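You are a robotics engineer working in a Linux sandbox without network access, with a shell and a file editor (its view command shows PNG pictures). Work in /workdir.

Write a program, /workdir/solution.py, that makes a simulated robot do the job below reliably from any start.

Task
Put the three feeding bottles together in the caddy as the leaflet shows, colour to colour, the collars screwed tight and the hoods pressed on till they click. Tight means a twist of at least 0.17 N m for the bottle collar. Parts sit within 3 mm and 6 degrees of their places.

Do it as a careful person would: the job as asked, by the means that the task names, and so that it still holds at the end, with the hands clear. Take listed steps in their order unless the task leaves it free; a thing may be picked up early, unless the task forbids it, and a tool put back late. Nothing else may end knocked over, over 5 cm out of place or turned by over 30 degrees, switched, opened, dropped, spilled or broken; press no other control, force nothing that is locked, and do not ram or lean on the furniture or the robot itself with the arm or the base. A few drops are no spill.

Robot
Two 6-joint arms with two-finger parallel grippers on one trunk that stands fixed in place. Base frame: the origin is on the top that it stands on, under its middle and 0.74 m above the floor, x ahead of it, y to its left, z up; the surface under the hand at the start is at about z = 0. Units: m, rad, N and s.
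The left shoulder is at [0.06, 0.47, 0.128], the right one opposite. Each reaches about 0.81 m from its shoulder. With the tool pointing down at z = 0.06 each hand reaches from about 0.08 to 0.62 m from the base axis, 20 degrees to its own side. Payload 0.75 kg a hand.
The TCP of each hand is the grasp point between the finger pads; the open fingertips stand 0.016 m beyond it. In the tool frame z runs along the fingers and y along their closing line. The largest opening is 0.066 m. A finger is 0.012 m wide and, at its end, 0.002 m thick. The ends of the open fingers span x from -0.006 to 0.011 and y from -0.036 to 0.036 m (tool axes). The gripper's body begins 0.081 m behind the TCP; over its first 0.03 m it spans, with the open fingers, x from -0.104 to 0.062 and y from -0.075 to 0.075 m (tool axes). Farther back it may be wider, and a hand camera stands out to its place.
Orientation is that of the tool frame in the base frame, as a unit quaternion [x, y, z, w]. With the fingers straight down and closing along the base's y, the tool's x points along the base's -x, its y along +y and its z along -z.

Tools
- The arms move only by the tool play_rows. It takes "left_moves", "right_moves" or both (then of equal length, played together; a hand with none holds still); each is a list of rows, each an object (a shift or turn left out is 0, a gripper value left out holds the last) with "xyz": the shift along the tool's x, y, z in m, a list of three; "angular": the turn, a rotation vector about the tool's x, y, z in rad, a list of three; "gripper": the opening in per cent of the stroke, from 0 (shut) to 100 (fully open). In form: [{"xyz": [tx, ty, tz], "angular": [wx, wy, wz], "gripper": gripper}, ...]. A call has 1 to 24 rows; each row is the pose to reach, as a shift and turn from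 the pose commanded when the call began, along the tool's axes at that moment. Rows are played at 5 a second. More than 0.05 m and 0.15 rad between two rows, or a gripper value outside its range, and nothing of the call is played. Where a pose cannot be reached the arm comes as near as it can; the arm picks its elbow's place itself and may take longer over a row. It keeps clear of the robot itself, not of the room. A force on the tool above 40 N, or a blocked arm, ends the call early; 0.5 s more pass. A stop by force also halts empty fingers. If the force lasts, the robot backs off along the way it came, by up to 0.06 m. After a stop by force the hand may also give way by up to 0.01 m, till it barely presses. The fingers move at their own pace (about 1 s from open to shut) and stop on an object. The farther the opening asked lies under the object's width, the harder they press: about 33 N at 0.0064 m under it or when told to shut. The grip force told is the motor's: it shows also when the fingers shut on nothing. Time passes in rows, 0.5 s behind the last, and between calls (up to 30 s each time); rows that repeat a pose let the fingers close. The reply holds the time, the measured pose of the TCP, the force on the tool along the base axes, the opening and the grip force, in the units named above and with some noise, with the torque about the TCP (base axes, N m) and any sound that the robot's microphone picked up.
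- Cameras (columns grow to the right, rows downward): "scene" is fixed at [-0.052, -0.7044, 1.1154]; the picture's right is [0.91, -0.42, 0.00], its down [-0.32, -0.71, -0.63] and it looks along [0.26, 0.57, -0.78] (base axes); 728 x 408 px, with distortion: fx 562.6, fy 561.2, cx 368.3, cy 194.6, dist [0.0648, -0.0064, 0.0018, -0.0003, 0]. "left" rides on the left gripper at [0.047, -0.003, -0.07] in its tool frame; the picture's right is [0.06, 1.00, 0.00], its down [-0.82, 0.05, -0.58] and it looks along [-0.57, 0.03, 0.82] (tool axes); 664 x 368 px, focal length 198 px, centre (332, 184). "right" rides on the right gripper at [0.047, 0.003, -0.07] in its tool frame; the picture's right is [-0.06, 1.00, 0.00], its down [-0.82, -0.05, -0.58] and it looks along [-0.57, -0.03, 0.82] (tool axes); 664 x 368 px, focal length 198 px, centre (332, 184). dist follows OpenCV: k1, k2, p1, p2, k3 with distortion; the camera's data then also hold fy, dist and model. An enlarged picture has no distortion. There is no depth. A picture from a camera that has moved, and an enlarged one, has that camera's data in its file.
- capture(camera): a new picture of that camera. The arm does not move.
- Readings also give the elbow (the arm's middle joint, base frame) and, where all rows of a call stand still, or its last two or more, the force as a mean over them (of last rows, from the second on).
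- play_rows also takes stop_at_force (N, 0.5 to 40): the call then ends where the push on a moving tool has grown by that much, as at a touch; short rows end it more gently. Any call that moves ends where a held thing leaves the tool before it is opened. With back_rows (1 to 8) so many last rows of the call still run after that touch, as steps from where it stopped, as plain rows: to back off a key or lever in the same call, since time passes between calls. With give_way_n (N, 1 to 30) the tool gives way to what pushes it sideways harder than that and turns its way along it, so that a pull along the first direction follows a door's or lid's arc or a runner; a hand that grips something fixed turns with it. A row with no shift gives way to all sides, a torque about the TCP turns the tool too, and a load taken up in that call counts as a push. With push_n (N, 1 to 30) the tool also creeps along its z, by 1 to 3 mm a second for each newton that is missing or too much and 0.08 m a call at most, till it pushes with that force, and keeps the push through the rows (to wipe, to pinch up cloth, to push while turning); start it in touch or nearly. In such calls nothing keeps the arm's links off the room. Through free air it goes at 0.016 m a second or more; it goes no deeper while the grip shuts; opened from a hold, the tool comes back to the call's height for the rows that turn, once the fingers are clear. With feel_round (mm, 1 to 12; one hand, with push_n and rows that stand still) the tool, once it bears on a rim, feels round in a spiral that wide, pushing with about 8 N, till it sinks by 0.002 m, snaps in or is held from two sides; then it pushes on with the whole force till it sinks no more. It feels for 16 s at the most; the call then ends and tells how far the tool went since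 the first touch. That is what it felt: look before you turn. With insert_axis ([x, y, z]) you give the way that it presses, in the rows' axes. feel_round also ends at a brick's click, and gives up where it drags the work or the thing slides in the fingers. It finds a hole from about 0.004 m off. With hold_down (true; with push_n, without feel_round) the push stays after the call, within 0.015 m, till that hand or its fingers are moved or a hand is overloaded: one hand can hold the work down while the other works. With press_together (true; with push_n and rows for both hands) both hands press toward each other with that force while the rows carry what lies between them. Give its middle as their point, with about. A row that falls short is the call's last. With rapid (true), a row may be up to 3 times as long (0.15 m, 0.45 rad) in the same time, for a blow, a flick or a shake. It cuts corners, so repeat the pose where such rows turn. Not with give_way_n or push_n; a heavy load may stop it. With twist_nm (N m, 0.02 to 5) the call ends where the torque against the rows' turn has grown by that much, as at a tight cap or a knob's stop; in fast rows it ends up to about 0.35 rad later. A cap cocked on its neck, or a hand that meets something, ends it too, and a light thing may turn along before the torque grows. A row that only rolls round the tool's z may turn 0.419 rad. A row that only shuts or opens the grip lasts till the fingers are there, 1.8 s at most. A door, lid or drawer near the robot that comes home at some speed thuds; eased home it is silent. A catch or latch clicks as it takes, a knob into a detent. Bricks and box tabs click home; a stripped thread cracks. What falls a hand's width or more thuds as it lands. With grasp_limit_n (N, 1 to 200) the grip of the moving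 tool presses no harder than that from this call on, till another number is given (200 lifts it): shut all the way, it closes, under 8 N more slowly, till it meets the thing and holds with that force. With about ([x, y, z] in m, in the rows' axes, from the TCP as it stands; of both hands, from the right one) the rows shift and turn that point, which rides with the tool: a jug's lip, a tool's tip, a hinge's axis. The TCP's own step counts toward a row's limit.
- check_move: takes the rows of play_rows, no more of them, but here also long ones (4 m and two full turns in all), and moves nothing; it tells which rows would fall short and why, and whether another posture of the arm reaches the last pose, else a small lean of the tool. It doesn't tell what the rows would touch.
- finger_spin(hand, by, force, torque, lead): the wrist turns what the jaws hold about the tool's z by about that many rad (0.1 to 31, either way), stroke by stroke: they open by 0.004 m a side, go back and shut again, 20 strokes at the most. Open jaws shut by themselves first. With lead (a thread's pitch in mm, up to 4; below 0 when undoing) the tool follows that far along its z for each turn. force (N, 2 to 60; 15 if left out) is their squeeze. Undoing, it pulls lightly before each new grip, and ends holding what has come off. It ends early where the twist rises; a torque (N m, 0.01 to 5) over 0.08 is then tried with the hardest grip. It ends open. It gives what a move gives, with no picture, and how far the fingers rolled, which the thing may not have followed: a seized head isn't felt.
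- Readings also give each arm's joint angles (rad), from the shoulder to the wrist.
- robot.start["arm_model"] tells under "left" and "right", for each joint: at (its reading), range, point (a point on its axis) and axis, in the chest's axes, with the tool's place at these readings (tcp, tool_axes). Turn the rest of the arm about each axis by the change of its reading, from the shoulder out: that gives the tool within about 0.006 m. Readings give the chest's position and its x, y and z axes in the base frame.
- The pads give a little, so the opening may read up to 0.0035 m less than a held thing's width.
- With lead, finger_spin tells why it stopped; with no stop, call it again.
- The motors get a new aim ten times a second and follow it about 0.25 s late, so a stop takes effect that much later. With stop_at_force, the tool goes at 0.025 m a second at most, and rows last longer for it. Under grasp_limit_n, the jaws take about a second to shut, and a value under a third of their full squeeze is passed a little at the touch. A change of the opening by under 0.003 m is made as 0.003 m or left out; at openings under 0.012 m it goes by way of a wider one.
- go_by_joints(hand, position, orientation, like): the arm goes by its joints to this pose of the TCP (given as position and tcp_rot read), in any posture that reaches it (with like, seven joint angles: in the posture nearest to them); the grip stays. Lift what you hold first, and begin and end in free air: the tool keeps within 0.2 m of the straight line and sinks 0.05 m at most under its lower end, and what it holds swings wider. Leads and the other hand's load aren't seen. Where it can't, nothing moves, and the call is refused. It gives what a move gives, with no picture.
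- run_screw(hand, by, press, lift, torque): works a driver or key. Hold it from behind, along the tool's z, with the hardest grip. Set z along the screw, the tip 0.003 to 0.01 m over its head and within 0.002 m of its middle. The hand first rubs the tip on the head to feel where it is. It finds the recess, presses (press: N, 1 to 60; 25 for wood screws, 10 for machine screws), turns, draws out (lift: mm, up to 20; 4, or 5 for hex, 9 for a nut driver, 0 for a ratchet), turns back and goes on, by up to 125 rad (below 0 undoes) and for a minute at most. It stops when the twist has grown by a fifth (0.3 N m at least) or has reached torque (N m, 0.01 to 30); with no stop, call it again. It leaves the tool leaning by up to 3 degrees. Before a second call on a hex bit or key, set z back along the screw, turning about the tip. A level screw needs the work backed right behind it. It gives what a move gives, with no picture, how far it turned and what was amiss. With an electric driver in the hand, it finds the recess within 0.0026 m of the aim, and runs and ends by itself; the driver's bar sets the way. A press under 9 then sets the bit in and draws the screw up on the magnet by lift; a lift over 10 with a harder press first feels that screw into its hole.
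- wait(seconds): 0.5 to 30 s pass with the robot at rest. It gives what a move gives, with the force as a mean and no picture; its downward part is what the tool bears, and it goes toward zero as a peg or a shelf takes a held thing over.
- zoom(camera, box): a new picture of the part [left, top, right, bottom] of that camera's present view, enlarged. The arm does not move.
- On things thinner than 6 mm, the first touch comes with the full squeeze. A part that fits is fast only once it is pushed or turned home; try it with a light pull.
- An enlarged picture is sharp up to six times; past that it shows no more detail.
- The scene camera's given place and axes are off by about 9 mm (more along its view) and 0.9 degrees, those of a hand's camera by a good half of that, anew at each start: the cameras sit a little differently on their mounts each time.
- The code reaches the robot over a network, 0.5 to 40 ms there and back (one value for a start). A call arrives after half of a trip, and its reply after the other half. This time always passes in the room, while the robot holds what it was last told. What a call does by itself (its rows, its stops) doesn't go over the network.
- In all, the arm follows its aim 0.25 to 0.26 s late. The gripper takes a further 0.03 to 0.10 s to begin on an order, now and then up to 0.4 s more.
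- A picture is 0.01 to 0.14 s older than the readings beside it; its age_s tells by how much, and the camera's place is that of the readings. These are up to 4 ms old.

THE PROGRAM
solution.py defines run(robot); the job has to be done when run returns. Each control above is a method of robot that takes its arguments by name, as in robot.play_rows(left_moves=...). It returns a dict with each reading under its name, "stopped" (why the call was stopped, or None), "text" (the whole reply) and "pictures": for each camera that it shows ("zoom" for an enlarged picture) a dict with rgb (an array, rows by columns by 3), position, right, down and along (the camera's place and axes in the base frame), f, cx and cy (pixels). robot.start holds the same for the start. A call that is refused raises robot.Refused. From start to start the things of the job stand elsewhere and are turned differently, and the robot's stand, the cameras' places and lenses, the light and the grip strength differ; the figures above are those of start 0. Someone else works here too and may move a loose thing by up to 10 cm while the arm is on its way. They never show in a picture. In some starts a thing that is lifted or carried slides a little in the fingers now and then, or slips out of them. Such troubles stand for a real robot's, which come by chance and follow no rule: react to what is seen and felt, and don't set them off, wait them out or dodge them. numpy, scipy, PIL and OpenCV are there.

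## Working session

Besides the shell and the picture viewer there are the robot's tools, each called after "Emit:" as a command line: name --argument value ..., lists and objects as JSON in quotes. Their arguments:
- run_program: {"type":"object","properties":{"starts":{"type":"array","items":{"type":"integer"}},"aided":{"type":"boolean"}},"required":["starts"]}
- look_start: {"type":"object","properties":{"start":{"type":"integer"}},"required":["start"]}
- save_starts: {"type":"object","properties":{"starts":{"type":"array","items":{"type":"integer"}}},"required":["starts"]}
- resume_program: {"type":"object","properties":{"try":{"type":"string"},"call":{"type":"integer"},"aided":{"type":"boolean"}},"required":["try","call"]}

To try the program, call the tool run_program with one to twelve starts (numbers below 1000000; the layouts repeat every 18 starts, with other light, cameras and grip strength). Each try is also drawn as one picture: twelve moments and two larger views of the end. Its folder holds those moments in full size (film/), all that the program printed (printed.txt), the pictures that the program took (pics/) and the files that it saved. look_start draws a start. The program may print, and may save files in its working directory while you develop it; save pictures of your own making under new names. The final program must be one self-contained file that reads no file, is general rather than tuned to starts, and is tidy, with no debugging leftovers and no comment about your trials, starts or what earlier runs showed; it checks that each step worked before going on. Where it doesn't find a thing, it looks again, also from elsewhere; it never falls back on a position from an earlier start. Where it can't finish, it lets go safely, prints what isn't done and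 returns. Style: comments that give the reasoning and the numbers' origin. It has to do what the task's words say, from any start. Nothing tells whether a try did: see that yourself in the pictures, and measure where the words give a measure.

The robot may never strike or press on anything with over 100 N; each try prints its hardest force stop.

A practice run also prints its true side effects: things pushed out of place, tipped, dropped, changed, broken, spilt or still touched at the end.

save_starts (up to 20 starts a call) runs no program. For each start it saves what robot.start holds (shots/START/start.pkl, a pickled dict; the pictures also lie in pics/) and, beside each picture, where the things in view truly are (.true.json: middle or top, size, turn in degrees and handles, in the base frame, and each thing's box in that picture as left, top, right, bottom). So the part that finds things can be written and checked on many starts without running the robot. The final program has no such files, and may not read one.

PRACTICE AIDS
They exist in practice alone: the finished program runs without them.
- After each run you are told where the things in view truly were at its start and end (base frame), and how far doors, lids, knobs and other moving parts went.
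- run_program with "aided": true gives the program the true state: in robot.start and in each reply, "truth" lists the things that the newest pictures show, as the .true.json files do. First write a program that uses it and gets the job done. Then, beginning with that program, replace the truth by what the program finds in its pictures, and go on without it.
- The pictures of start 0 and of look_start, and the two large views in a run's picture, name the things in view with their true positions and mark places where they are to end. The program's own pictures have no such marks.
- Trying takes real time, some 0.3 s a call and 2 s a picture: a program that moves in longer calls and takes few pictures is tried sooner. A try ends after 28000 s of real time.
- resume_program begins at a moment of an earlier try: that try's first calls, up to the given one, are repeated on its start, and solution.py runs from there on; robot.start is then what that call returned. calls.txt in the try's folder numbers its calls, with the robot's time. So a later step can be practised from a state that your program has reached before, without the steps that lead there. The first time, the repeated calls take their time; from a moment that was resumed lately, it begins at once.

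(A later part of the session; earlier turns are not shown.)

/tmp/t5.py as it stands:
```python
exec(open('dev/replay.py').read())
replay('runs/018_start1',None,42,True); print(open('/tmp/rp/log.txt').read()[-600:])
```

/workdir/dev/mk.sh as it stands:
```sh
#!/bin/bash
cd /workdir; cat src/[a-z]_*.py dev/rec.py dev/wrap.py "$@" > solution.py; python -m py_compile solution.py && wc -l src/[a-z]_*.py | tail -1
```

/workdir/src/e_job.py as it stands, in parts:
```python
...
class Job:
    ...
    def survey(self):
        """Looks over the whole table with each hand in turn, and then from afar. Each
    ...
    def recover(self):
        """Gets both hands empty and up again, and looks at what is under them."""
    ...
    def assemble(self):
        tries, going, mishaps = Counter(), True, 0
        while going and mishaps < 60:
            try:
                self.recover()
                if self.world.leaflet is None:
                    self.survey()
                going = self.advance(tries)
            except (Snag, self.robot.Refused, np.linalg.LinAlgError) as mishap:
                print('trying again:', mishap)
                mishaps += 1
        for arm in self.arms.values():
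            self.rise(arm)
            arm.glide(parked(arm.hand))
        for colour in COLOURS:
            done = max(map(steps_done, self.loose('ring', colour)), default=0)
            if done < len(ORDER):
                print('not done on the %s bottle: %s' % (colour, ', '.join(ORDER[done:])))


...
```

```bash
cd /workdir && python - <<'EOF'
def sub(f,a,b,n=1):
    s=open(f).read(); assert s.count(a)>=1,(f,a); open(f,'w').write(s.replace(a,b) if n==0 else s.replace(a,b,n))
sub('src/e_job.py',"""                self.recover()
                if self.world.leaflet is None:
                    self.survey()
""","""                if self.world.leaflet is None:
                    self.survey()
                self.recover()
""")
EOF
dev/mk.sh; python /tmp/t5.py
```

```text
 1466 total
ing[0.323 0.033 0.000]
Traceback (most recent call last):
  File "sol", line 1572, in run
  File "sol", line 1466, in run
  File "sol", line 1452, in assemble
  File "sol", line 1526, in g
  File "sol", line 1439, in advance
  File "sol", line 1402, in add_part
  File "sol", line 1526, in g
  File "sol", line 1268, in put
  File "sol", line 1134, in travel
  File "sol", line 1123, in rise
  File "sol", line 205, in glide
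  File "sol", line 183, in play
  File "sol", line 160, in send
  File "sol", line 1483, in call
  File "<string>", line 11, in call
Done

END 43 calls 73.5 s; real 18 cpu 20
```

Emit:
run_program --starts '[18,19,20,21,22,23,24,25,26,27,28,29]' --aided true

```text
start 18: the program ran to its end; ended at 818 s after 484 calls; force stops 0; side effects: none; picture: runs/019_start18/film.png
truly, at the start (base frame, m): bottle caddy middle [0.355, 0.124, 0.017], turned -91.0 degrees; vented feeding bottle middle [0.299, 0.473, 0.056], turned 53.0 degrees; bottle vent middle [0.303, 0.569, 0.016], turned -146.0 degrees; bottle teat middle [0.259, 0.317, 0.019], turned 61.0 degrees; vented feeding bottle middle [0.132, 0.209, 0.056], turned -174.0 degrees; bottle vent middle [0.533, 0.414, 0.016], turned 44.0 degrees; bottle teat middle [0.45, 0.142, 0.019], turned 94.0 degrees; vented feeding bottle middle [0.233, 0.213, 0.056], turned 45.0 degrees; bottle vent middle [0.475, 0.33, 0.016], turned 27.0 degrees; bottle teat middle [0.441, -0.225, 0.019], turned -172.0 degrees; bottle collar middle [0.23, 0.004, 0.013], turned 131.0 degrees; bottle hood middle [0.529, 0.072, 0.025], turned -20.0 degrees; bottle collar middle [0.535, -0.15, 0.013], turned 141.0 degrees; bottle hood middle [0.341, -0.204, 0.025], turned 63.0 degrees; bottle collar middle [0.511, -0.242, 0.013], turned 114.0 degrees; bottle hood middle [0.356, -0.328, 0.025], turned -66.0 degrees
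truly, at the end (base frame, m): bottle caddy middle [0.353, 0.125, 0.017], turned -91.0 degrees; vented feeding bottle middle [0.354, 0.221, 0.061], turned -131.0 degrees; bottle vent middle [0.354, 0.221, 0.113], turned 11.0 degrees; bottle teat middle [0.354, 0.221, 0.143], turned -81.0 degrees; vented feeding bottle middle [0.353, 0.126, 0.061], turned 92.0 degrees; bottle vent middle [0.353, 0.125, 0.113], turned -150.0 degrees; vented feeding bottle middle [0.35, 0.03, 0.061], turned -78.0 degrees; bottle vent middle [0.35, 0.029, 0.113], turned -157.0 degrees; bottle collar middle [0.354, 0.221, 0.118], turned -162.0 degrees; bottle hood middle [0.354, 0.221, 0.145], turned -28.0 degrees; bottle collar middle [0.353, 0.126, 0.118], turned -79.0 degrees; bottle hood middle [0.353, 0.126, 0.145], turned 131.0 degrees; bottle collar middle [0.35, 0.03, 0.118], turned -178.0 degrees; bottle hood middle [0.35, 0.03, 0.145], turned -32.0 degrees
trying again: the green hood is not where it stood

start 19: the program ran to its end; ended at 833 s after 509 calls; force stops 0; side effects: none; picture: runs/019_start19/film.png
truly, at the start (base frame, m): bottle caddy middle [0.321, 0.029, 0.017], turned -98.0 degrees; vented feeding bottle middle [0.557, 0.274, 0.056], turned 179.0 degrees; bottle vent middle [0.454, 0.395, 0.016], turned 130.0 degrees; bottle teat middle [0.45, 0.044, 0.019], turned 149.0 degrees; vented feeding bottle middle [0.201, 0.273, 0.056], turned -23.0 degrees; bottle vent middle [0.128, 0.343, 0.016], turned 91.0 degrees; bottle teat middle [0.225, -0.216, 0.019], turned -6.0 degrees; vented feeding bottle middle [0.146, 0.061, 0.056], turned 89.0 degrees; bottle vent middle [0.401, 0.221, 0.016], turned -44.0 degrees; bottle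 teat middle [0.213, -0.141, 0.019], turned 18.0 degrees; bottle collar middle [0.129, -0.246, 0.013], turned 33.0 degrees; bottle hood middle [0.366, -0.172, 0.025], turned 62.0 degrees; bottle collar middle [0.471, -0.091, 0.013], turned -153.0 degrees; bottle hood middle [0.48, -0.373, 0.025], turned -2.0 degrees; bottle collar middle [0.454, -0.262, 0.013], turned 93.0 degrees; bottle hood middle [0.311, -0.327, 0.025], turned 121.0 degrees
truly, at the end (base frame, m): bottle caddy middle [0.32, 0.029, 0.017], turned -98.0 degrees; vented feeding bottle middle [0.333, 0.124, 0.061], turned 22.0 degrees; bottle vent middle [0.333, 0.124, 0.113], turned -46.0 degrees; bottle teat middle [0.332, 0.124, 0.143], turned 18.0 degrees; vented feeding bottle middle [0.32, 0.028, 0.061], turned 176.0 degrees; bottle vent middle [0.32, 0.028, 0.113], turned -63.0 degrees; bottle teat middle [0.308, -0.065, 0.143], turned -151.0 degrees; vented feeding bottle middle [0.308, -0.065, 0.061], turned 5.0 degrees; bottle vent middle [0.308, -0.065, 0.113], turned 136.0 degrees; bottle teat middle [0.32, 0.028, 0.143], turned -127.0 degrees; bottle collar middle [0.333, 0.124, 0.118], turned 123.0 degrees; bottle hood middle [0.333, 0.124, 0.145], turned 139.0 degrees; bottle collar middle [0.32, 0.028, 0.118], turned -116.0 degrees; bottle hood middle [0.32, 0.028, 0.145], turned 48.0 degrees; bottle collar middle [0.308, -0.065, 0.118], turned 149.0 degrees; bottle hood middle [0.308, -0.065, 0.145], turned 156.0 degrees

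start 20: the program ran to its end; ended at 775 s after 472 calls; force stops 0; side effects: none; picture: runs/019_start20/film.png
truly, at the start (base frame, m): bottle caddy middle [0.244, -0.027, 0.017], turned -82.0 degrees; vented feeding bottle middle [0.44, 0.489, 0.056], turned 92.0 degrees; bottle vent middle [0.202, 0.315, 0.016], turned 62.0 degrees; bottle teat middle [0.442, -0.138, 0.019], turned 178.0 degrees; vented feeding bottle middle [0.447, 0.142, 0.056], turned -101.0 degrees; bottle vent middle [0.359, 0.26, 0.016], turned -118.0 degrees; bottle teat middle [0.512, 0.241, 0.019], turned 16.0 degrees; vented feeding bottle middle [0.377, 0.363, 0.056], turned 126.0 degrees; bottle vent middle [0.226, 0.431, 0.016], turned -121.0 degrees; bottle teat middle [0.223, 0.208, 0.019], turned 156.0 degrees; bottle collar middle [0.447, -0.038, 0.013], turned 117.0 degrees; bottle hood middle [0.306, 0.186, 0.025], turned 171.0 degrees; bottle collar middle [0.316, -0.263, 0.013], turned -127.0 degrees; bottle hood middle [0.471, -0.297, 0.025], turned 136.0 degrees; bottle collar middle [0.508, 0.06, 0.013], turned -171.0 degrees; bottle hood middle [0.542, -0.134, 0.025], turned 96.0 degrees
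truly, at the end (base frame, m): bottle caddy middle [0.244, -0.027, 0.017], turned -82.0 degrees; vented feeding bottle middle [0.231, 0.068, 0.061], turned -119.0 degrees; bottle vent middle [0.243, -0.027, 0.113], turned -103.0 degrees; bottle teat middle [0.256, -0.121, 0.143], turned 59.0 degrees; vented feeding bottle middle [0.243, -0.027, 0.061], turned 92.0 degrees; bottle vent middle [0.256, -0.121, 0.113], turned 64.0 degrees; bottle teat middle [0.231, 0.068, 0.143], turned -165.0 degrees; vented feeding bottle middle [0.257, -0.121, 0.061], turned -70.0 degrees; bottle vent middle [0.231, 0.069, 0.113], turned 44.0 degrees; bottle teat middle [0.243, -0.028, 0.143], turned 11.0 degrees; bottle collar middle [0.231, 0.068, 0.118], turned 170.0 degrees; bottle hood middle [0.231, 0.068, 0.145], turned 153.0 degrees; bottle collar middle [0.243, -0.027, 0.118], turned -57.0 degrees; bottle hood middle [0.243, -0.027, 0.145], turned -179.0 degrees; bottle collar middle [0.257, -0.121, 0.118], turned -119.0 degrees; bottle hood middle [0.257, -0.121, 0.145], turned 121.0 degrees
trying again: the fingers did not get the teat

start 21: the program ran to its end; ended at 878 s after 523 calls; force stops 0; side effects: none; picture: runs/019_start21/film.png
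truly, at the start (base frame, m): bottle caddy middle [0.335, 0.119, 0.017], turned -92.0 degrees; vented feeding bottle middle [0.462, 0.265, 0.056], turned -21.0 degrees; bottle vent middle [0.317, 0.334, 0.016], turned 54.0 degrees; bottle teat middle [0.522, 0.378, 0.019], turned 7.0 degrees; vented feeding bottle middle [0.343, 0.5, 0.056], turned -119.0 degrees; bottle vent middle [0.268, 0.614, 0.016], turned 112.0 degrees; bottle teat middle [0.209, 0.146, 0.019], turned -78.0 degrees; vented feeding bottle middle [0.48, 0.124, 0.056], turned 163.0 degrees; bottle vent middle [0.165, 0.243, 0.016], turned 80.0 degrees; bottle teat middle [0.432, -0.125, 0.019], turned 67.0 degrees; bottle collar middle [0.226, -0.109, 0.013], turned 19.0 degrees; bottle hood middle [0.475, -0.008, 0.025], turned 31.0 degrees; bottle collar middle [0.575, -0.266, 0.013], turned 73.0 degrees; bottle hood middle [0.254, -0.319, 0.025], turned -97.0 degrees; bottle collar middle [0.281, -0.213, 0.013], turned -134.0 degrees; bottle hood middle [0.529, -0.129, 0.025], turned 4.0 degrees
truly, at the end (base frame, m): bottle caddy middle [0.333, 0.121, 0.017], turned -92.0 degrees; vented feeding bottle middle [0.336, 0.216, 0.061], turned 120.0 degrees; bottle vent middle [0.333, 0.121, 0.113], turned 111.0 degrees; bottle teat middle [0.336, 0.216, 0.143], turned 131.0 degrees; vented feeding bottle middle [0.333, 0.121, 0.061], turned -61.0 degrees; bottle vent middle [0.337, 0.216, 0.113], turned -157.0 degrees; bottle teat middle [0.333, 0.121, 0.143], turned 17.0 degrees; vented feeding bottle middle [0.33, 0.026, 0.061], turned -3.0 degrees; bottle vent middle [0.33, 0.026, 0.113], turned -58.0 degrees; bottle teat middle [0.33, 0.027, 0.143], turned -58.0 degrees; bottle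 collar middle [0.336, 0.216, 0.118], turned 28.0 degrees; bottle hood middle [0.336, 0.216, 0.145], turned 38.0 degrees; bottle collar middle [0.333, 0.121, 0.118], turned 75.0 degrees; bottle hood middle [0.333, 0.121, 0.145], turned -26.0 degrees; bottle collar middle [0.33, 0.026, 0.118], turned -87.0 degrees; bottle hood middle [0.33, 0.026, 0.145], turned 28.0 degrees
trying again: the fingers did not get the vent

start 22: the program ran to its end; ended at 1161 s after 695 calls; force stops 0; side effects: none; picture: runs/019_start22/film.png
truly, at the start (base frame, m): bottle caddy middle [0.301, 0.153, 0.017], turned -92.0 degrees; vented feeding bottle middle [0.428, 0.073, 0.056], turned 63.0 degrees; bottle vent middle [0.328, 0.377, 0.016], turned 156.0 degrees; bottle teat middle [0.413, -0.009, 0.019], turned 139.0 degrees; vented feeding bottle middle [0.139, 0.337, 0.056], turned -2.0 degrees; bottle vent middle [0.494, 0.451, 0.016], turned 7.0 degrees; bottle teat middle [0.186, -0.032, 0.019], turned 173.0 degrees; vented feeding bottle middle [0.299, 0.542, 0.056], turned -41.0 degrees; bottle vent middle [0.435, 0.298, 0.016], turned 143.0 degrees; bottle teat middle [0.184, 0.129, 0.019], turned 55.0 degrees; bottle collar middle [0.338, -0.12, 0.013], turned -158.0 degrees; bottle hood middle [0.099, 0.05, 0.025], turned -35.0 degrees; bottle collar middle [0.558, -0.112, 0.013], turned -169.0 degrees; bottle hood middle [0.484, -0.285, 0.025], turned 106.0 degrees; bottle collar middle [0.389, -0.241, 0.013], turned 91.0 degrees; bottle hood middle [0.207, -0.267, 0.025], turned 154.0 degrees
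truly, at the end (base frame, m): bottle caddy middle [0.302, 0.154, 0.017], turned -93.0 degrees; vented feeding bottle middle [0.305, 0.249, 0.061], turned -80.0 degrees; vented feeding bottle middle [0.301, 0.155, 0.061], turned -135.0 degrees; vented feeding bottle middle [0.297, 0.06, 0.061], turned 89.0 degrees; bottle collar middle [0.305, 0.249, 0.118], turned -103.0 degrees; bottle hood middle [0.296, 0.258, 0.148], turned 16.0 degrees; bottle collar middle [0.301, 0.155, 0.118], turned -54.0 degrees; bottle hood middle [0.301, 0.155, 0.145], turned -155.0 degrees; bottle collar middle [0.297, 0.06, 0.118], turned 149.0 degrees; bottle hood middle [0.297, 0.06, 0.145], turned 166.0 degrees
trying again: the green hood has come off its bottle
not done on the green bottle: hood

start 23: the program ran to its end; ended at 745 s after 457 calls; force stops 0; side effects: none; picture: runs/019_start23/film.png
truly, at the start (base frame, m): bottle caddy middle [0.215, -0.027, 0.017], turned 172.0 degrees; vented feeding bottle middle [0.511, 0.327, 0.056], turned 169.0 degrees; bottle vent middle [0.493, 0.194, 0.016], turned -171.0 degrees; bottle teat middle [0.388, 0.226, 0.019], turned -27.0 degrees; vented feeding bottle middle [0.335, 0.49, 0.056], turned -151.0 degrees; bottle vent middle [0.155, 0.267, 0.016], turned 125.0 degrees; bottle teat middle [0.259, 0.142, 0.019], turned -73.0 degrees; vented feeding bottle middle [0.157, 0.093, 0.056], turned -134.0 degrees; bottle vent middle [0.427, 0.397, 0.016], turned -30.0 degrees; bottle teat middle [0.543, 0.014, 0.019], turned 132.0 degrees; bottle collar middle [0.214, -0.203, 0.013], turned -148.0 degrees; bottle hood middle [0.306, -0.186, 0.025], turned 10.0 degrees; bottle collar middle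 [0.429, -0.325, 0.013], turned -94.0 degrees; bottle hood middle [0.674, -0.264, 0.025], turned -176.0 degrees; bottle collar middle [0.431, -0.1, 0.013], turned -129.0 degrees; bottle hood middle [0.46, 0.043, 0.025], turned -42.0 degrees
truly, at the end (base frame, m): bottle caddy middle [0.216, -0.026, 0.017], turned 172.0 degrees; vented feeding bottle middle [0.311, -0.04, 0.061], turned 79.0 degrees; bottle vent middle [0.311, -0.04, 0.113], turned 124.0 degrees; bottle teat middle [0.123, -0.012, 0.143], turned 102.0 degrees; vented feeding bottle middle [0.216, -0.027, 0.061], turned -14.0 degrees; bottle vent middle [0.216, -0.027, 0.113], turned -29.0 degrees; bottle teat middle [0.216, -0.027, 0.143], turned 124.0 degrees; vented feeding bottle middle [0.123, -0.013, 0.061], turned 144.0 degrees; bottle vent middle [0.123, -0.012, 0.113], turned 72.0 degrees; bottle teat middle [0.311, -0.04, 0.143], turned 95.0 degrees; bottle collar middle [0.311, -0.04, 0.118], turned -11.0 degrees; bottle hood middle [0.311, -0.04, 0.145], turned 21.0 degrees; bottle collar middle [0.216, -0.027, 0.118], turned -9.0 degrees; bottle hood middle [0.216, -0.027, 0.145], turned -123.0 degrees; bottle collar middle [0.123, -0.013, 0.118], turned -31.0 degrees; bottle hood middle [0.123, -0.013, 0.145], turned -124.0 degrees
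trying again: the fingers did not get the vent

start 24: the program ran to its end; ended at 738 s after 458 calls; force stops 0; side effects: none; picture: runs/019_start24/film.png
truly, at the start (base frame, m): bottle caddy middle [0.329, -0.007, 0.017], turned 90.0 degrees; vented feeding bottle middle [0.213, 0.12, 0.056], turned 110.0 degrees; bottle vent middle [0.303, 0.185, 0.016], turned -88.0 degrees; bottle teat middle [0.472, 0.207, 0.019], turned 171.0 degrees; vented feeding bottle middle [0.124, 0.085, 0.056], turned 37.0 degrees; bottle vent middle [0.296, 0.372, 0.016], turned 59.0 degrees; bottle teat middle [0.436, -0.024, 0.019], turned -39.0 degrees; vented feeding bottle middle [0.439, 0.1, 0.056], turned -35.0 degrees; bottle vent middle [0.418, 0.49, 0.016], turned -83.0 degrees; bottle teat middle [0.519, -0.092, 0.019], turned -67.0 degrees; bottle hood middle [0.462, -0.248, 0.025], turned -4.0 degrees; bottle collar middle [0.175, -0.122, 0.013], turned 66.0 degrees; bottle hood middle [0.469, -0.479, 0.025], turned -137.0 degrees; bottle collar middle [0.466, -0.366, 0.013], turned 120.0 degrees; bottle hood middle [0.583, -0.206, 0.025], turned -166.0 degrees; bottle leaflet middle [0.672, 0.092, 0.133], turned -88.0 degrees
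truly, at the end (base frame, m): bottle caddy middle [0.328, -0.007, 0.017], turned 90.0 degrees; vented feeding bottle middle [0.327, -0.101, 0.061], turned -51.0 degrees; bottle vent middle [0.327, -0.102, 0.113], turned 118.0 degrees; bottle teat middle [0.329, 0.089, 0.143], turned -3.0 degrees; vented feeding bottle middle [0.328, -0.006, 0.061], turned -88.0 degrees; bottle vent middle [0.328, -0.007, 0.113], turned -126.0 degrees; bottle teat middle [0.328, -0.007, 0.143], turned 128.0 degrees; vented feeding bottle middle [0.328, 0.089, 0.061], turned 166.0 degrees; bottle vent middle [0.328, 0.089, 0.113], turned 67.0 degrees; bottle teat middle [0.327, -0.102, 0.143], turned 167.0 degrees; bottle collar middle [0.327, -0.101, 0.118], turned 170.0 degrees; bottle hood middle [0.327, -0.101, 0.145], turned 21.0 degrees; bottle collar middle [0.328, -0.006, 0.118], turned 88.0 degrees; bottle hood middle [0.328, -0.006, 0.145], turned -83.0 degrees; bottle collar middle [0.328, 0.089, 0.118], turned -174.0 degrees; bottle hood middle [0.328, 0.089, 0.145], turned -140.0 degrees

start 25: the program ran to its end; ended at 847 s after 503 calls; force stops 0; side effects: none; picture: runs/019_start25/film.png
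truly, at the start (base frame, m): bottle caddy middle [0.32, 0.105, 0.017], turned -94.0 degrees; vented feeding bottle middle [0.158, 0.039, 0.056], turned 134.0 degrees; bottle vent middle [0.421, 0.493, 0.016], turned -105.0 degrees; bottle teat middle [0.426, -0.106, 0.019], turned 113.0 degrees; vented feeding bottle middle [0.231, 0.347, 0.056], turned -71.0 degrees; bottle vent middle [0.349, 0.318, 0.016], turned -17.0 degrees; bottle teat middle [0.518, 0.174, 0.019], turned -31.0 degrees; vented feeding bottle middle [0.329, 0.548, 0.056], turned -18.0 degrees; bottle vent middle [0.466, 0.27, 0.016], turned 108.0 degrees; bottle teat middle [0.451, 0.134, 0.019], turned 124.0 degrees; bottle collar middle [0.313, -0.141, 0.013], turned -73.0 degrees; bottle hood middle [0.427, 0.054, 0.025], turned 15.0 degrees; bottle collar middle [0.226, -0.282, 0.013], turned 89.0 degrees; bottle hood middle [0.54, -0.193, 0.025], turned 11.0 degrees; bottle collar middle [0.555, -0.289, 0.013], turned -112.0 degrees; bottle hood middle [0.427, -0.264, 0.025], turned -82.0 degrees
truly, at the end (base frame, m): bottle caddy middle [0.32, 0.105, 0.017], turned -94.0 degrees; vented feeding bottle middle [0.325, 0.201, 0.061], turned 26.0 degrees; bottle vent middle [0.325, 0.202, 0.113], turned 69.0 degrees; bottle teat middle [0.313, 0.011, 0.143], turned -9.0 degrees; vented feeding bottle middle [0.32, 0.105, 0.061], turned -178.0 degrees; bottle vent middle [0.32, 0.105, 0.113], turned 179.0 degrees; bottle teat middle [0.325, 0.202, 0.143], turned 176.0 degrees; vented feeding bottle middle [0.313, 0.011, 0.061], turned 121.0 degrees; bottle vent middle [0.313, 0.011, 0.113], turned -67.0 degrees; bottle teat middle [0.319, 0.105, 0.143], turned -29.0 degrees; bottle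 collar middle [0.325, 0.201, 0.118], turned -22.0 degrees; bottle hood middle [0.325, 0.201, 0.145], turned 75.0 degrees; bottle collar middle [0.32, 0.105, 0.118], turned 146.0 degrees; bottle hood middle [0.32, 0.105, 0.145], turned 97.0 degrees; bottle collar middle [0.313, 0.011, 0.118], turned -31.0 degrees; bottle hood middle [0.313, 0.011, 0.145], turned -49.0 degrees
trying again: the fingers did not get the vent

start 26: the program ran to its end; ended at 605 s after 394 calls; force stops 0; side effects: feed teat is still touched; picture: runs/019_start26/film.png
truly, at the start (base frame, m): bottle caddy middle [0.312, 0.107, 0.017], turned -92.0 degrees; vented feeding bottle middle [0.457, 0.295, 0.056], turned 67.0 degrees; bottle vent middle [0.448, 0.185, 0.016], turned 4.0 degrees; bottle teat middle [0.368, 0.355, 0.019], turned 61.0 degrees; vented feeding bottle middle [0.249, 0.345, 0.056], turned -159.0 degrees; bottle vent middle [0.214, 0.441, 0.016], turned -114.0 degrees; bottle teat middle [0.449, -0.004, 0.019], turned -133.0 degrees; vented feeding bottle middle [0.186, 0.058, 0.056], turned 175.0 degrees; bottle vent middle [0.322, 0.478, 0.016], turned 47.0 degrees; bottle teat middle [0.2, -0.157, 0.019], turned 58.0 degrees; bottle collar middle [0.541, -0.156, 0.013], turned 10.0 degrees; bottle hood middle [0.411, -0.088, 0.025], turned -93.0 degrees; bottle collar middle [0.47, -0.261, 0.013], turned -108.0 degrees; bottle hood middle [0.162, -0.068, 0.025], turned -147.0 degrees; bottle collar middle [0.475, 0.105, 0.013], turned 7.0 degrees; bottle hood middle [0.353, -0.209, 0.025], turned -96.0 degrees
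truly, at the end (base frame, m): bottle caddy middle [0.312, 0.107, 0.017], turned -92.0 degrees; vented feeding bottle middle [0.314, 0.202, 0.061], turned 43.0 degrees; bottle vent middle [0.308, 0.012, 0.113], turned -22.0 degrees; bottle teat middle [0.312, 0.105, 0.143], turned 24.0 degrees; vented feeding bottle middle [0.312, 0.106, 0.061], turned 178.0 degrees; bottle vent middle [0.312, 0.105, 0.113], turned -157.0 degrees; bottle teat middle [0.344, -0.558, 0.264], turned 146.0 degrees; vented feeding bottle middle [0.308, 0.012, 0.061], turned -173.0 degrees; bottle vent middle [0.314, 0.203, 0.113], turned 0.0 degrees; bottle teat middle [0.314, 0.019, 0.145], turned 46.0 degrees; bottle collar middle [0.541, -0.156, 0.013], turned 10.0 degrees; bottle hood middle [0.411, -0.088, 0.025], turned -93.0 degrees; bottle collar middle [0.47, -0.261, 0.013], turned -108.0 degrees; bottle hood middle [0.162, -0.068, 0.025], turned -147.0 degrees; bottle collar middle [0.475, 0.105, 0.013], turned 7.0 degrees; bottle hood middle [0.353, -0.209, 0.025], turned -96.0 degrees
w in the fingers
trying again: the teat does not show in the fingers
trying again: the teat does not show in the fingers
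trying again: the teat does not show in the fingers
trying again: the teat does not show in the fingers
trying again: the teat does not show in the fingers
trying again: the teat does not show in the fingers
trying again: the teat does not show in the fingers
trying again: the teat does not show in the fingers
trying again: the teat does not show in the fingers
trying again: the teat does not show in the fingers
trying again: the teat does not show in the fingers
trying again: the teat does not show in the fingers
trying again: the teat does not show in the fingers
trying again: the teat does not show in the fingers
trying again: the teat does not show in the fingers
trying again: the teat does not show in the fingers
trying again: the teat does not show in the fingers
trying again: the teat does not show in the fingers
trying again: the teat does not show in the fingers
trying again: the teat does not show in the fingers
trying again: the teat does not show in the fingers
trying again: the teat does not show in the fingers
trying again: the teat does not show in the fingers
trying again: the teat does not show in the fingers
trying again: the teat does not show in the fingers
trying again: the teat does not show in the fingers
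trying again: the teat does not show in the fingers
trying again: the teat does not show in the fingers
trying again: the teat does not show in the fingers
trying again: the teat does not show in the fingers
trying again: the teat does not show in the fingers
trying again: the teat does not show in the fingers
trying again: the teat does not show in the fingers
trying again: the teat does not show in the fingers
trying again: the teat does not show in the fingers
trying again: the teat does not show in the fingers
trying again: the teat does not show in the fingers
trying again: the teat does not show in the fingers
trying again: the teat does not show in the fingers
trying again: the teat does not show in the fingers
trying again: the teat does not show in the fingers
trying again: the teat does not show in the fingers
trying again: the teat does not show in the fingers
trying again: the teat does not show in the fingers
trying again: the teat does not show in the fingers
not done on the green bottle: teat, collar, hood
not done on the orange bottle: collar, hood
not done on the purple bottle: teat, collar, hood

start 27: the program ran to its end; ended at 815 s after 491 calls; force stops 0; side effects: none; picture: runs/019_start27/film.png
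truly, at the start (base frame, m): bottle caddy middle [0.336, 0.164, 0.017], turned -103.0 degrees; vented feeding bottle middle [0.366, 0.398, 0.056], turned -85.0 degrees; bottle vent middle [0.435, 0.541, 0.016], turned 127.0 degrees; bottle teat middle [0.514, 0.182, 0.019], turned 74.0 degrees; vented feeding bottle middle [0.285, 0.45, 0.056], turned -96.0 degrees; bottle vent middle [0.437, 0.355, 0.016], turned 75.0 degrees; bottle teat middle [0.393, -0.063, 0.019], turned -101.0 degrees; vented feeding bottle middle [0.189, 0.211, 0.056], turned 86.0 degrees; bottle vent middle [0.352, 0.595, 0.016], turned 44.0 degrees; bottle teat middle [0.444, -0.175, 0.019], turned -160.0 degrees; bottle collar middle [0.323, -0.151, 0.013], turned -166.0 degrees; bottle hood middle [0.57, -0.149, 0.025], turned -6.0 degrees; bottle collar middle [0.473, 0.051, 0.013], turned -175.0 degrees; bottle hood middle [0.252, -0.289, 0.025], turned 0.0 degrees; bottle collar middle [0.28, -0.049, 0.013], turned -150.0 degrees; bottle hood middle [0.181, 0.012, 0.025], turned -135.0 degrees
truly, at the end (base frame, m): bottle caddy middle [0.334, 0.165, 0.017], turned -103.0 degrees; vented feeding bottle middle [0.355, 0.257, 0.061], turned 113.0 degrees; bottle vent middle [0.334, 0.166, 0.113], turned -78.0 degrees; bottle teat middle [0.355, 0.258, 0.143], turned -66.0 degrees; vented feeding bottle middle [0.334, 0.166, 0.061], turned 72.0 degrees; bottle vent middle [0.312, 0.074, 0.113], turned -114.0 degrees; bottle teat middle [0.334, 0.165, 0.143], turned 122.0 degrees; vented feeding bottle middle [0.312, 0.073, 0.061], turned -20.0 degrees; bottle vent middle [0.355, 0.258, 0.113], turned -154.0 degrees; bottle teat middle [0.312, 0.074, 0.143], turned 83.0 degrees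; bottle collar middle [0.355, 0.257, 0.118], turned -95.0 degrees; bottle hood middle [0.355, 0.257, 0.145], turned 97.0 degrees; bottle collar middle [0.334, 0.166, 0.118], turned -135.0 degrees; bottle hood middle [0.334, 0.166, 0.145], turned 57.0 degrees; bottle collar middle [0.312, 0.073, 0.118], turned -115.0 degrees; bottle hood middle [0.312, 0.073, 0.145], turned -117.0 degrees
trying again: something is in the way to the teat

start 28: the program ran to its end; ended at 1026 s after 625 calls; force stops 0; side effects: none; picture: runs/019_start28/film.png
truly, at the start (base frame, m): bottle caddy middle [0.333, -0.007, 0.017], turned -82.0 degrees; vented feeding bottle middle [0.198, 0.422, 0.056], turned 164.0 degrees; bottle vent middle [0.382, 0.216, 0.016], turned -3.0 degrees; bottle teat middle [0.257, 0.284, 0.019], turned -22.0 degrees; vented feeding bottle middle [0.145, 0.079, 0.056], turned 120.0 degrees; bottle vent middle [0.472, 0.317, 0.016], turned 112.0 degrees; bottle teat middle [0.209, 0.164, 0.019], turned -26.0 degrees; vented feeding bottle middle [0.183, -0.05, 0.056], turned -61.0 degrees; bottle vent middle [0.464, 0.106, 0.016], turned -9.0 degrees; bottle teat middle [0.507, 0.222, 0.019], turned 86.0 degrees; bottle collar middle [0.449, -0.302, 0.013], turned -58.0 degrees; bottle hood middle [0.438, -0.21, 0.025], turned 52.0 degrees; bottle collar middle [0.183, -0.261, 0.013], turned 19.0 degrees; bottle hood middle [0.48, -0.402, 0.025], turned -136.0 degrees; bottle collar middle [0.465, -0.025, 0.013], turned -5.0 degrees; bottle hood middle [0.355, -0.227, 0.025], turned 174.0 degrees
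truly, at the end (base frame, m): bottle caddy middle [0.31, -0.006, 0.017], turned -90.0 degrees; vented feeding bottle middle [0.311, 0.088, 0.061], turned -105.0 degrees; bottle vent middle [0.31, -0.005, 0.113], turned -175.0 degrees; bottle teat middle [0.312, 0.088, 0.143], turned 90.0 degrees; vented feeding bottle middle [0.31, -0.006, 0.061], turned -13.0 degrees; bottle vent middle [0.312, 0.088, 0.113], turned -162.0 degrees; bottle teat middle [0.46, -0.095, 0.011], turned 20.0 degrees; vented feeding bottle middle [0.309, -0.102, 0.061], turned -91.0 degrees; bottle vent middle [0.308, -0.102, 0.113], turned -26.0 degrees; bottle teat middle [0.31, -0.006, 0.143], turned -93.0 degrees; bottle collar middle [0.311, 0.088, 0.118], turned -101.0 degrees; bottle hood middle [0.311, 0.088, 0.145], turned -43.0 degrees; bottle collar middle [0.31, -0.006, 0.118], turned 49.0 degrees; bottle hood middle [0.31, -0.006, 0.145], turned -83.0 degrees; bottle collar middle [0.465, -0.024, 0.013], turned -5.0 degrees; bottle hood middle [0.355, -0.227, 0.025], turned 174.0 degrees
trying again: the move was stopped: stopped in row 14 (right hand): the held thing left the tool; the commanded pose is now the measured one
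trying again: the orange ring is not where it stood
not done on the purple bottle: teat, collar, hood

start 29: the program ran to its end; ended at 838 s after 526 calls; force stops 0; side effects: none; picture: runs/019_start29/film.png
truly, at the start (base frame, m): bottle caddy middle [0.348, -0.007, 0.017], turned -88.0 degrees; vented feeding bottle middle [0.178, 0.211, 0.056], turned -7.0 degrees; bottle vent middle [0.505, 0.193, 0.016], turned 28.0 degrees; bottle teat middle [0.412, 0.208, 0.019], turned 153.0 degrees; vented feeding bottle middle [0.237, 0.41, 0.056], turned -100.0 degrees; bottle vent middle [0.288, 0.326, 0.016], turned 87.0 degrees; bottle teat middle [0.543, -0.109, 0.019], turned -57.0 degrees; vented feeding bottle middle [0.223, 0.064, 0.056], turned -130.0 degrees; bottle vent middle [0.512, 0.355, 0.016], turned -76.0 degrees; bottle teat middle [0.494, 0.091, 0.019], turned 102.0 degrees; bottle collar middle [0.408, -0.217, 0.013], turned 88.0 degrees; bottle hood middle [0.159, -0.186, 0.025], turned -115.0 degrees; bottle collar middle [0.475, -0.118, 0.013], turned -89.0 degrees; bottle hood middle [0.484, -0.459, 0.025], turned 161.0 degrees; bottle collar middle [0.247, -0.317, 0.013], turned 165.0 degrees; bottle hood middle [0.539, -0.256, 0.025], turned -112.0 degrees
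truly, at the end (base frame, m): bottle caddy middle [0.348, -0.007, 0.017], turned -88.0 degrees; vented feeding bottle middle [0.344, 0.088, 0.061], turned -131.0 degrees; bottle vent middle [0.351, -0.102, 0.113], turned -160.0 degrees; bottle teat middle [0.344, 0.089, 0.143], turned 0.0 degrees; vented feeding bottle middle [0.347, -0.008, 0.061], turned 71.0 degrees; bottle vent middle [0.347, -0.008, 0.113], turned -88.0 degrees; bottle teat middle [0.351, -0.103, 0.143], turned 174.0 degrees; vented feeding bottle middle [0.351, -0.102, 0.061], turned 52.0 degrees; bottle vent middle [0.344, 0.089, 0.113], turned 114.0 degrees; bottle teat middle [0.346, -0.008, 0.143], turned -65.0 degrees; bottle collar middle [0.344, 0.088, 0.118], turned 147.0 degrees; bottle hood middle [0.344, 0.088, 0.145], turned -87.0 degrees; bottle collar middle [0.347, -0.008, 0.118], turned -64.0 degrees; bottle hood middle [0.347, -0.008, 0.145], turned -143.0 degrees; bottle collar middle [0.351, -0.102, 0.118], turned -159.0 degrees; bottle hood middle [0.351, -0.102, 0.145], turned -84.0 degrees
trying again: the fingers did not get the vent
```

```bash
cd /workdir; for s in 18 19 20 21 22 23 24 25 26 27 28 29; do echo "== $s $(tail -1 runs/019_start$s/log.txt)"; grep "SNAG\|WATCH\|REFUSED\|stopped=[^N]\|heard=[^sN]" runs/019_start$s/log.txt | cut -c1-210 | awk '!s[substr($0,index($0," "))]++' | head -9; done
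```

```text
== 18 END 484 calls 817.6 s; real 2517 cpu 104
#82 WATCH in hand bottle rel [ 2. -5. 20.] -> [ 7. -4. 20.] tilt 0 -> 0 gap 0.0499 z 0.2239
#99 WATCH in hand vent rel [ 5. -1. 17.] -> [ 4. -4. 19.] tilt 0 -> 0 gap 0.0354 z 0.2243
#105 WATCH in hand vent rel [ 4. -4. 19.] -> [ 4. -5. 23.] tilt 0 -> 0 gap 0.0526 z 0.1359
#116 WATCH in hand vent rel [ 6.  0. 19.] -> [ 5. -3. 19.] tilt 0 -> 0 gap 0.0352 z 0.225
#122 WATCH in hand vent rel [ 4. -3. 20.] -> [ 7. -3. 23.] tilt 0 -> 0 gap 0.0532 z 0.1372
#133 WATCH in hand vent rel [ 7.  2. 18.] -> [ 7. -3. 18.] tilt 0 -> 0 gap 0.0352 z 0.2227
#139 WATCH in hand vent rel [ 7. -2. 18.] -> [ 6. -2. 24.] tilt 0 -> 0 gap 0.053 z 0.1373
#155 WATCH in hand teat rel [ 0. -3.  4.] -> [ 2. -2.  9.] tilt 1 -> 0 gap 0.0532 z 0.1526
#172 WATCH in hand teat rel [ 4. -1.  8.] -> [ 6. -0. 13.] tilt 0 -> 0 gap 0.0532 z 0.1567
== 19 END 509 calls 832.9 s; real 2537 cpu 116
#66 WATCH in hand bottle rel [ 7.  5. 19.] -> [ 4.  4. 19.] tilt 0 -> 0 gap 0.0495 z 0.2208
#88 WATCH in hand bottle rel [ 6.  2. 19.] -> [ 6.  4. 18.] tilt 0 -> 0 gap 0.0508 z 0.2246
#117 WATCH in hand vent rel [ 7.  3. 17.] -> [ 7.  4. 21.] tilt 0 -> 0 gap 0.0532 z 0.1355
#137 WATCH in hand vent rel [ 9.  3. 15.] -> [11.  2. 21.] tilt 0 -> 0 gap 0.0532 z 0.1365
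#149 WATCH in hand vent rel [ 3.  7. 16.] -> [ 3.  4. 16.] tilt 0 -> 0 gap 0.0354 z 0.2215
#155 WATCH in hand vent rel [ 2.  3. 16.] -> [ 4.  2. 20.] tilt 0 -> 0 gap 0.0535 z 0.1326
#175 WATCH in hand teat rel [0. 8. 4.] -> [1. 9. 8.] tilt 0 -> 0 gap 0.0528 z 0.1515
#198 WATCH in hand teat rel [2. 7. 2.] -> [5. 9. 8.] tilt 1 -> 0 gap 0.0532 z 0.1518
#217 WATCH in hand teat rel [2. 3. 6.] -> [ 5.  2. 13.] tilt 1 -> 0 gap 0.0528 z 0.1565
== 20 END 472 calls 775.4 s; real 2386 cpu 91
#43 WATCH in hand bottle rel [ 5.  2. 21.] -> [ 3.  1. 25.] tilt 0 -> 1 gap 0.0509 z 0.2271
#64 WATCH in hand bottle rel [ 6.  1. 20.] -> [ 6. -0. 22.] tilt 0 -> 0 gap 0.0506 z 0.2265
#65 WATCH in hand bottle rel [ 6. -0. 22.] -> [ 6. -1. 26.] tilt 0 -> 1 gap 0.0506 z 0.2296
#86 WATCH in hand bottle rel [ 0. -0. 22.] -> [-1. -0. 25.] tilt 0 -> 0 gap 0.0509 z 0.2289
#105 WATCH in hand vent rel [ 1.  4. 20.] -> [ 1. -0. 24.] tilt 1 -> 0 gap 0.0355 z 0.2278
#123 WATCH in hand vent rel [ 1.  5. 19.] -> [-1.  2. 24.] tilt 0 -> 1 gap 0.0355 z 0.2274
#142 WATCH in hand vent rel [ 8.  0. 21.] -> [10. -1. 25.] tilt 0 -> 0 gap 0.0353 z 0.2265
#153 WATCH in hand vent rel [10. -2. 25.] -> [ 8. -3. 27.] tilt 0 -> 0 gap 0.0534 z 0.1408
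#162 SNAG in take: the fingers did not get the teat
== 21 END 523 calls 877.5 s; real 2679 cpu 113
#64 WATCH in hand bottle rel [ 3.  3. 16.] -> [-0. -1. 18.] tilt 0 -> 1 gap 0.0507 z 0.2222
#91 WATCH in hand bottle rel [ 2. -1. 22.] -> [ 0. -0. 27.] tilt 2 -> 0 gap 0.066 z 0.0881
#102 WATCH in hand vent rel [ 2.  5. 18.] -> [ 3.  1. 18.] tilt 0 -> 0 gap 0.0351 z 0.2256
#110 WATCH in hand vent rel [ 2. -1. 19.] -> [ 4.  0. 24.] tilt 0 -> 0 gap 0.0533 z 0.1369
#129 WATCH in hand vent rel [ 3. -0. 18.] -> [ 3.  0. 23.] tilt 0 -> 0 gap 0.0533 z 0.1355
#139 SNAG in take: the fingers did not get the vent
#181 WATCH in hand vent rel [ 5.  6. 17.] -> [ 2.  2. 20.] tilt 0 -> 1 gap 0.0356 z 0.2241
#207 WATCH in hand teat rel [-4. -0.  6.] -> [-2. -0. 11.] tilt 2 -> 0 gap 0.0528 z 0.1535
#223 WATCH in hand teat rel [-2.  1.  7.] -> [ 0.  0. 12.] tilt 1 -> 0 gap 0.0528 z 0.1544
== 22 END 695 calls 1160.8 s; real 3369 cpu 189
#64 WATCH in hand bottle rel [ 2. -4. 18.] -> [ 2. -2. 18.] tilt 0 -> 0 gap 0.0506 z 0.2258
#129 WATCH in hand vent rel [ 7. -2. 16.] -> [ 7. -3. 21.] tilt 0 -> 0 gap 0.0534 z 0.1348
#146 WATCH in hand vent rel [10. -2. 17.] -> [ 9. -2. 22.] tilt 0 -> 0 gap 0.0531 z 0.1363
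#164 WATCH in hand teat rel [ 2. -1.  4.] -> [ 4. -2.  8.] tilt 1 -> 0 gap 0.0529 z 0.152
#184 WATCH in hand teat rel [ 4. -1.  5.] -> [ 6. -2.  9.] tilt 1 -> 0 gap 0.0534 z 0.1528
#200 WATCH in hand teat rel [ 6. -1.  6.] -> [ 8. -1.  9.] tilt 1 -> 0 gap 0.0536 z 0.1534
#334 WATCH in hand collar rel [3. 1. 3.] -> [-1.  3.  2.] tilt 0 -> 1 gap 0.0506 z 0.2211
#448 WATCH in hand hood rel [ 2. -0. -1.] -> [ 6. -1. -2.] tilt 5 -> 22 gap 0.0506 z 0.148
#448 WATCH tipped {'name': 'bottle hood', 'centre': [0.297, 0.259, 0.148], 'size': [0.052, 0.052, 0.049], 'yaw': 15.0, 'tilt': 22, 'foot_top_z': [0.112, 0.184]}
== 23 END 457 calls 744.8 s; real 2378 cpu 91
#43 WATCH in hand bottle rel [ 5.  2. 16.] -> [ 6.  3. 13.] tilt 0 -> 0 gap 0.0506 z 0.2202
#62 WATCH in hand bottle rel [ 4.  2. 17.] -> [ 5.  3. 14.] tilt 0 -> 1 gap 0.0504 z 0.221
#81 WATCH in hand bottle rel [ 1.  3. 15.] -> [-2.  3. 14.] tilt 1 -> 0 gap 0.0508 z 0.2202
#110 WATCH in hand vent rel [ 5.  2. 16.] -> [ 5.  1. 19.] tilt 1 -> 0 gap 0.0532 z 0.1331
#119 SNAG in take: the fingers did not get the vent
#131 WATCH in hand vent rel [ 6.  2. 16.] -> [ 8.  1. 12.] tilt 0 -> 1 gap 0.0352 z 0.222
#137 WATCH in hand vent rel [ 6.  0. 14.] -> [ 6.  2. 18.] tilt 0 -> 0 gap 0.0532 z 0.1315
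#156 WATCH in hand vent rel [ 4.  2. 12.] -> [ 3.  2. 20.] tilt 1 -> 0 gap 0.0532 z 0.1331
#172 WATCH in hand teat rel [2. 2. 0.] -> [3. 3. 6.] tilt 1 -> 0 gap 0.0532 z 0.1491
== 24 END 458 calls 737.9 s; real 2291 cpu 94
#107 WATCH in hand vent rel [ 3.  2. 19.] -> [ 1.  0. 20.] tilt 0 -> 0 gap 0.0533 z 0.1325
#126 WATCH in hand vent rel [ 4.  2. 18.] -> [ 4.  1. 22.] tilt 0 -> 0 gap 0.0535 z 0.1354
#147 WATCH in hand vent rel [10.  2. 19.] -> [14.  1. 19.] tilt 0 -> 0 gap 0.0533 z 0.1363
#164 WATCH in hand teat rel [0. 1. 5.] -> [2. 1. 9.] tilt 0 -> 0 gap 0.0535 z 0.1525
#186 WATCH in hand teat rel [2. 5. 4.] -> [4. 5. 8.] tilt 2 -> 0 gap 0.0531 z 0.1515
#197 WATCH in hand teat rel [-3.  2.  7.] -> [0. 5. 6.] tilt 1 -> 0 gap 0.0243 z 0.2249
#202 WATCH in hand teat rel [0. 5. 6.] -> [ 0.  7. 11.] tilt 1 -> 0 gap 0.0529 z 0.1535
#336 WATCH in hand collar rel [10.  2.  6.] -> [11.  6.  6.] tilt 0 -> 0 gap 0.0497 z 0.2219
#420 WATCH in hand hood rel [ 3.  0. -1.] -> [ 1.  6. -1.] tilt 0 -> 0 gap 0.049 z 0.2236
== 25 END 503 calls 847.5 s; real 2465 cpu 112
#45 WATCH in hand bottle rel [16. 15. 19.] -> [12. 13. 22.] tilt 0 -> 1 gap 0.0508 z 0.228
#64 WATCH in hand bottle rel [10. -1. 23.] -> [ 9.  7. 24.] tilt 0 -> 0 gap 0.0507 z 0.2267
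#65 WATCH in hand bottle rel [ 9.  7. 24.] -> [13. 12. 20.] tilt 0 -> 1 gap 0.0507 z 0.2266
#84 WATCH in hand bottle rel [11. 13. 22.] -> [-0. 13. 21.] tilt 0 -> 0 gap 0.0508 z 0.2249
#101 WATCH in hand vent rel [ 9.  7. 20.] -> [12. 13. 17.] tilt 0 -> 0 gap 0.0355 z 0.2276
#107 WATCH in hand vent rel [13. 12. 17.] -> [15. 11. 22.] tilt 0 -> 0 gap 0.0525 z 0.1386
#118 WATCH in hand vent rel [ 9.  9. 21.] -> [12. 12. 19.] tilt 0 -> 0 gap 0.0351 z 0.227
#124 WATCH in hand vent rel [12. 11. 19.] -> [13. 12. 23.] tilt 0 -> 0 gap 0.0531 z 0.1393
#133 SNAG in take: the fingers did not get the vent
== 26 END 394 calls 604.6 s; real 1963 cpu 117
#116 WATCH in hand vent rel [ 5.  1. 19.] -> [ 7.  0. 23.] tilt 0 -> 0 gap 0.0534 z 0.1371
#138 WATCH in hand vent rel [ 4.  2. 21.] -> [ 7.  1. 22.] tilt 0 -> 0 gap 0.0534 z 0.1365
#155 WATCH in hand vent rel [ 1.  2. 20.] -> [ 2.  3. 23.] tilt 0 -> 0 gap 0.0531 z 0.1361
#165 SNAG in measure_load: the teat does not show in the fingers
#184 WATCH in hand teat rel [ 9. -5.  7.] -> [ 8. -5.  9.] tilt 5 -> 10 gap 0.0534 z 0.1553
#186 SNAG in leave: the teat has come off its bottle
#202 WATCH in hand teat rel [2. 1. 7.] -> [ 3.  1. 10.] tilt 1 -> 0 gap 0.0525 z 0.1538
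#219 WATCH in hand teat rel [ 8. -5.  6.] -> [13. -5.  3.] tilt 1 -> 46 gap 0.0246 z 0.1734
#219 WATCH tipped {'name': 'bottle teat', 'centre': [0.307, 0.006, 0.167], 'size': [0.037, 0.037, 0.038], 'yaw': -137.0, 'tilt': 46, 'foot_top_z': [0.137, 0.196]}
== 27 END 491 calls 815.2 s; real 2529 cpu 104
#44 WATCH in hand bottle rel [ 8. -0. 21.] -> [11.  4. 20.] tilt 0 -> 0 gap 0.0509 z 0.2285
#63 WATCH in hand bottle rel [ 8.  1. 21.] -> [10.  4. 20.] tilt 0 -> 0 gap 0.0498 z 0.2268
#84 WATCH in hand bottle rel [10.  5. 19.] -> [ 5.  8. 20.] tilt 0 -> 0 gap 0.0509 z 0.2259
#104 WATCH in hand vent rel [ 8.  1. 20.] -> [12.  5. 20.] tilt 0 -> 1 gap 0.0356 z 0.2282
#121 WATCH in hand vent rel [ 6. -2. 19.] -> [ 9.  4. 19.] tilt 0 -> 0 gap 0.0354 z 0.226
#127 WATCH in hand vent rel [ 9.  5. 19.] -> [12.  4. 22.] tilt 0 -> 0 gap 0.0525 z 0.1379
#138 WATCH in hand vent rel [ 7. -3. 20.] -> [ 8.  4. 20.] tilt 0 -> 0 gap 0.0356 z 0.2265
#144 WATCH in hand vent rel [ 8.  4. 19.] -> [ 9.  2. 23.] tilt 0 -> 0 gap 0.0526 z 0.1377
#168 WATCH in hand teat rel [ 7. -2. 10.] -> [ 8. -2. 15.] tilt 1 -> 0 gap 0.0533 z 0.1598
== 28 END 625 calls 1026.2 s; real 2850 cpu 183
#90 WATCH in hand bottle rel [ 1.  1. 21.] -> [-1. -5. 22.] tilt 0 -> 0 gap 0.0507 z 0.2262
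#98 WATCH in hand bottle rel [-0. -5. 21.] -> [ 0. -5. 25.] tilt 0 -> 0 gap 0.0658 z 0.0856
#109 WATCH in hand vent rel [ 3. -3. 19.] -> [ 0. -6. 22.] tilt 0 -> 0 gap 0.0351 z 0.227
#119 WATCH in hand vent rel [ 2. -6. 21.] -> [ 2. -4. 25.] tilt 0 -> 0 gap 0.053 z 0.1382
#130 WATCH in hand vent rel [ 3. -2. 19.] -> [-0. -5. 20.] tilt 0 -> 0 gap 0.0351 z 0.2268
#138 WATCH in hand vent rel [ 1. -5. 21.] -> [ 1. -5. 25.] tilt 0 -> 0 gap 0.0533 z 0.1376
#149 WATCH in hand vent rel [11. -3. 19.] -> [10. -7. 21.] tilt 0 -> 0 gap 0.0354 z 0.2231
#163 WATCH in hand vent rel [10. -7. 20.] -> [12. -7. 25.] tilt 0 -> 0 gap 0.0533 z 0.1405
#181 WATCH in hand teat rel [-3. -5.  9.] -> [-2. -5. 12.] tilt 2 -> 0 gap 0.0533 z 0.1546
== 29 END 526 calls 837.8 s; real 2616 cpu 112
#45 WATCH in hand bottle rel [ 5.  4. 18.] -> [ 5.  1. 19.] tilt 0 -> 0 gap 0.0508 z 0.2235
#62 WATCH in hand bottle rel [ 0.  3. 18.] -> [ 2.  0. 19.] tilt 0 -> 0 gap 0.05 z 0.2244
#110 WATCH in hand vent rel [ 5.  0. 18.] -> [ 5. -2. 22.] tilt 0 -> 0 gap 0.0534 z 0.1356
#119 SNAG in take: the fingers did not get the vent
#211 WATCH in hand teat rel [ 0. -2.  3.] -> [ 2. -2.  9.] tilt 0 -> 0 gap 0.0534 z 0.1518
#227 WATCH in hand teat rel [4. 0. 8.] -> [ 5. -2. 12.] tilt 1 -> 0 gap 0.0528 z 0.156
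#240 WATCH in hand teat rel [5. 1. 5.] -> [3. 3. 6.] tilt 0 -> 0 gap 0.0246 z 0.2212
#247 WATCH in hand teat rel [2. 3. 5.] -> [ 5.  5. 11.] tilt 1 -> 0 gap 0.0528 z 0.1548
#453 WATCH in hand hood rel [ 1.  0. -4.] -> [ 0.  2. -6.] tilt 0 -> 0 gap 0.0491 z 0.2228
```

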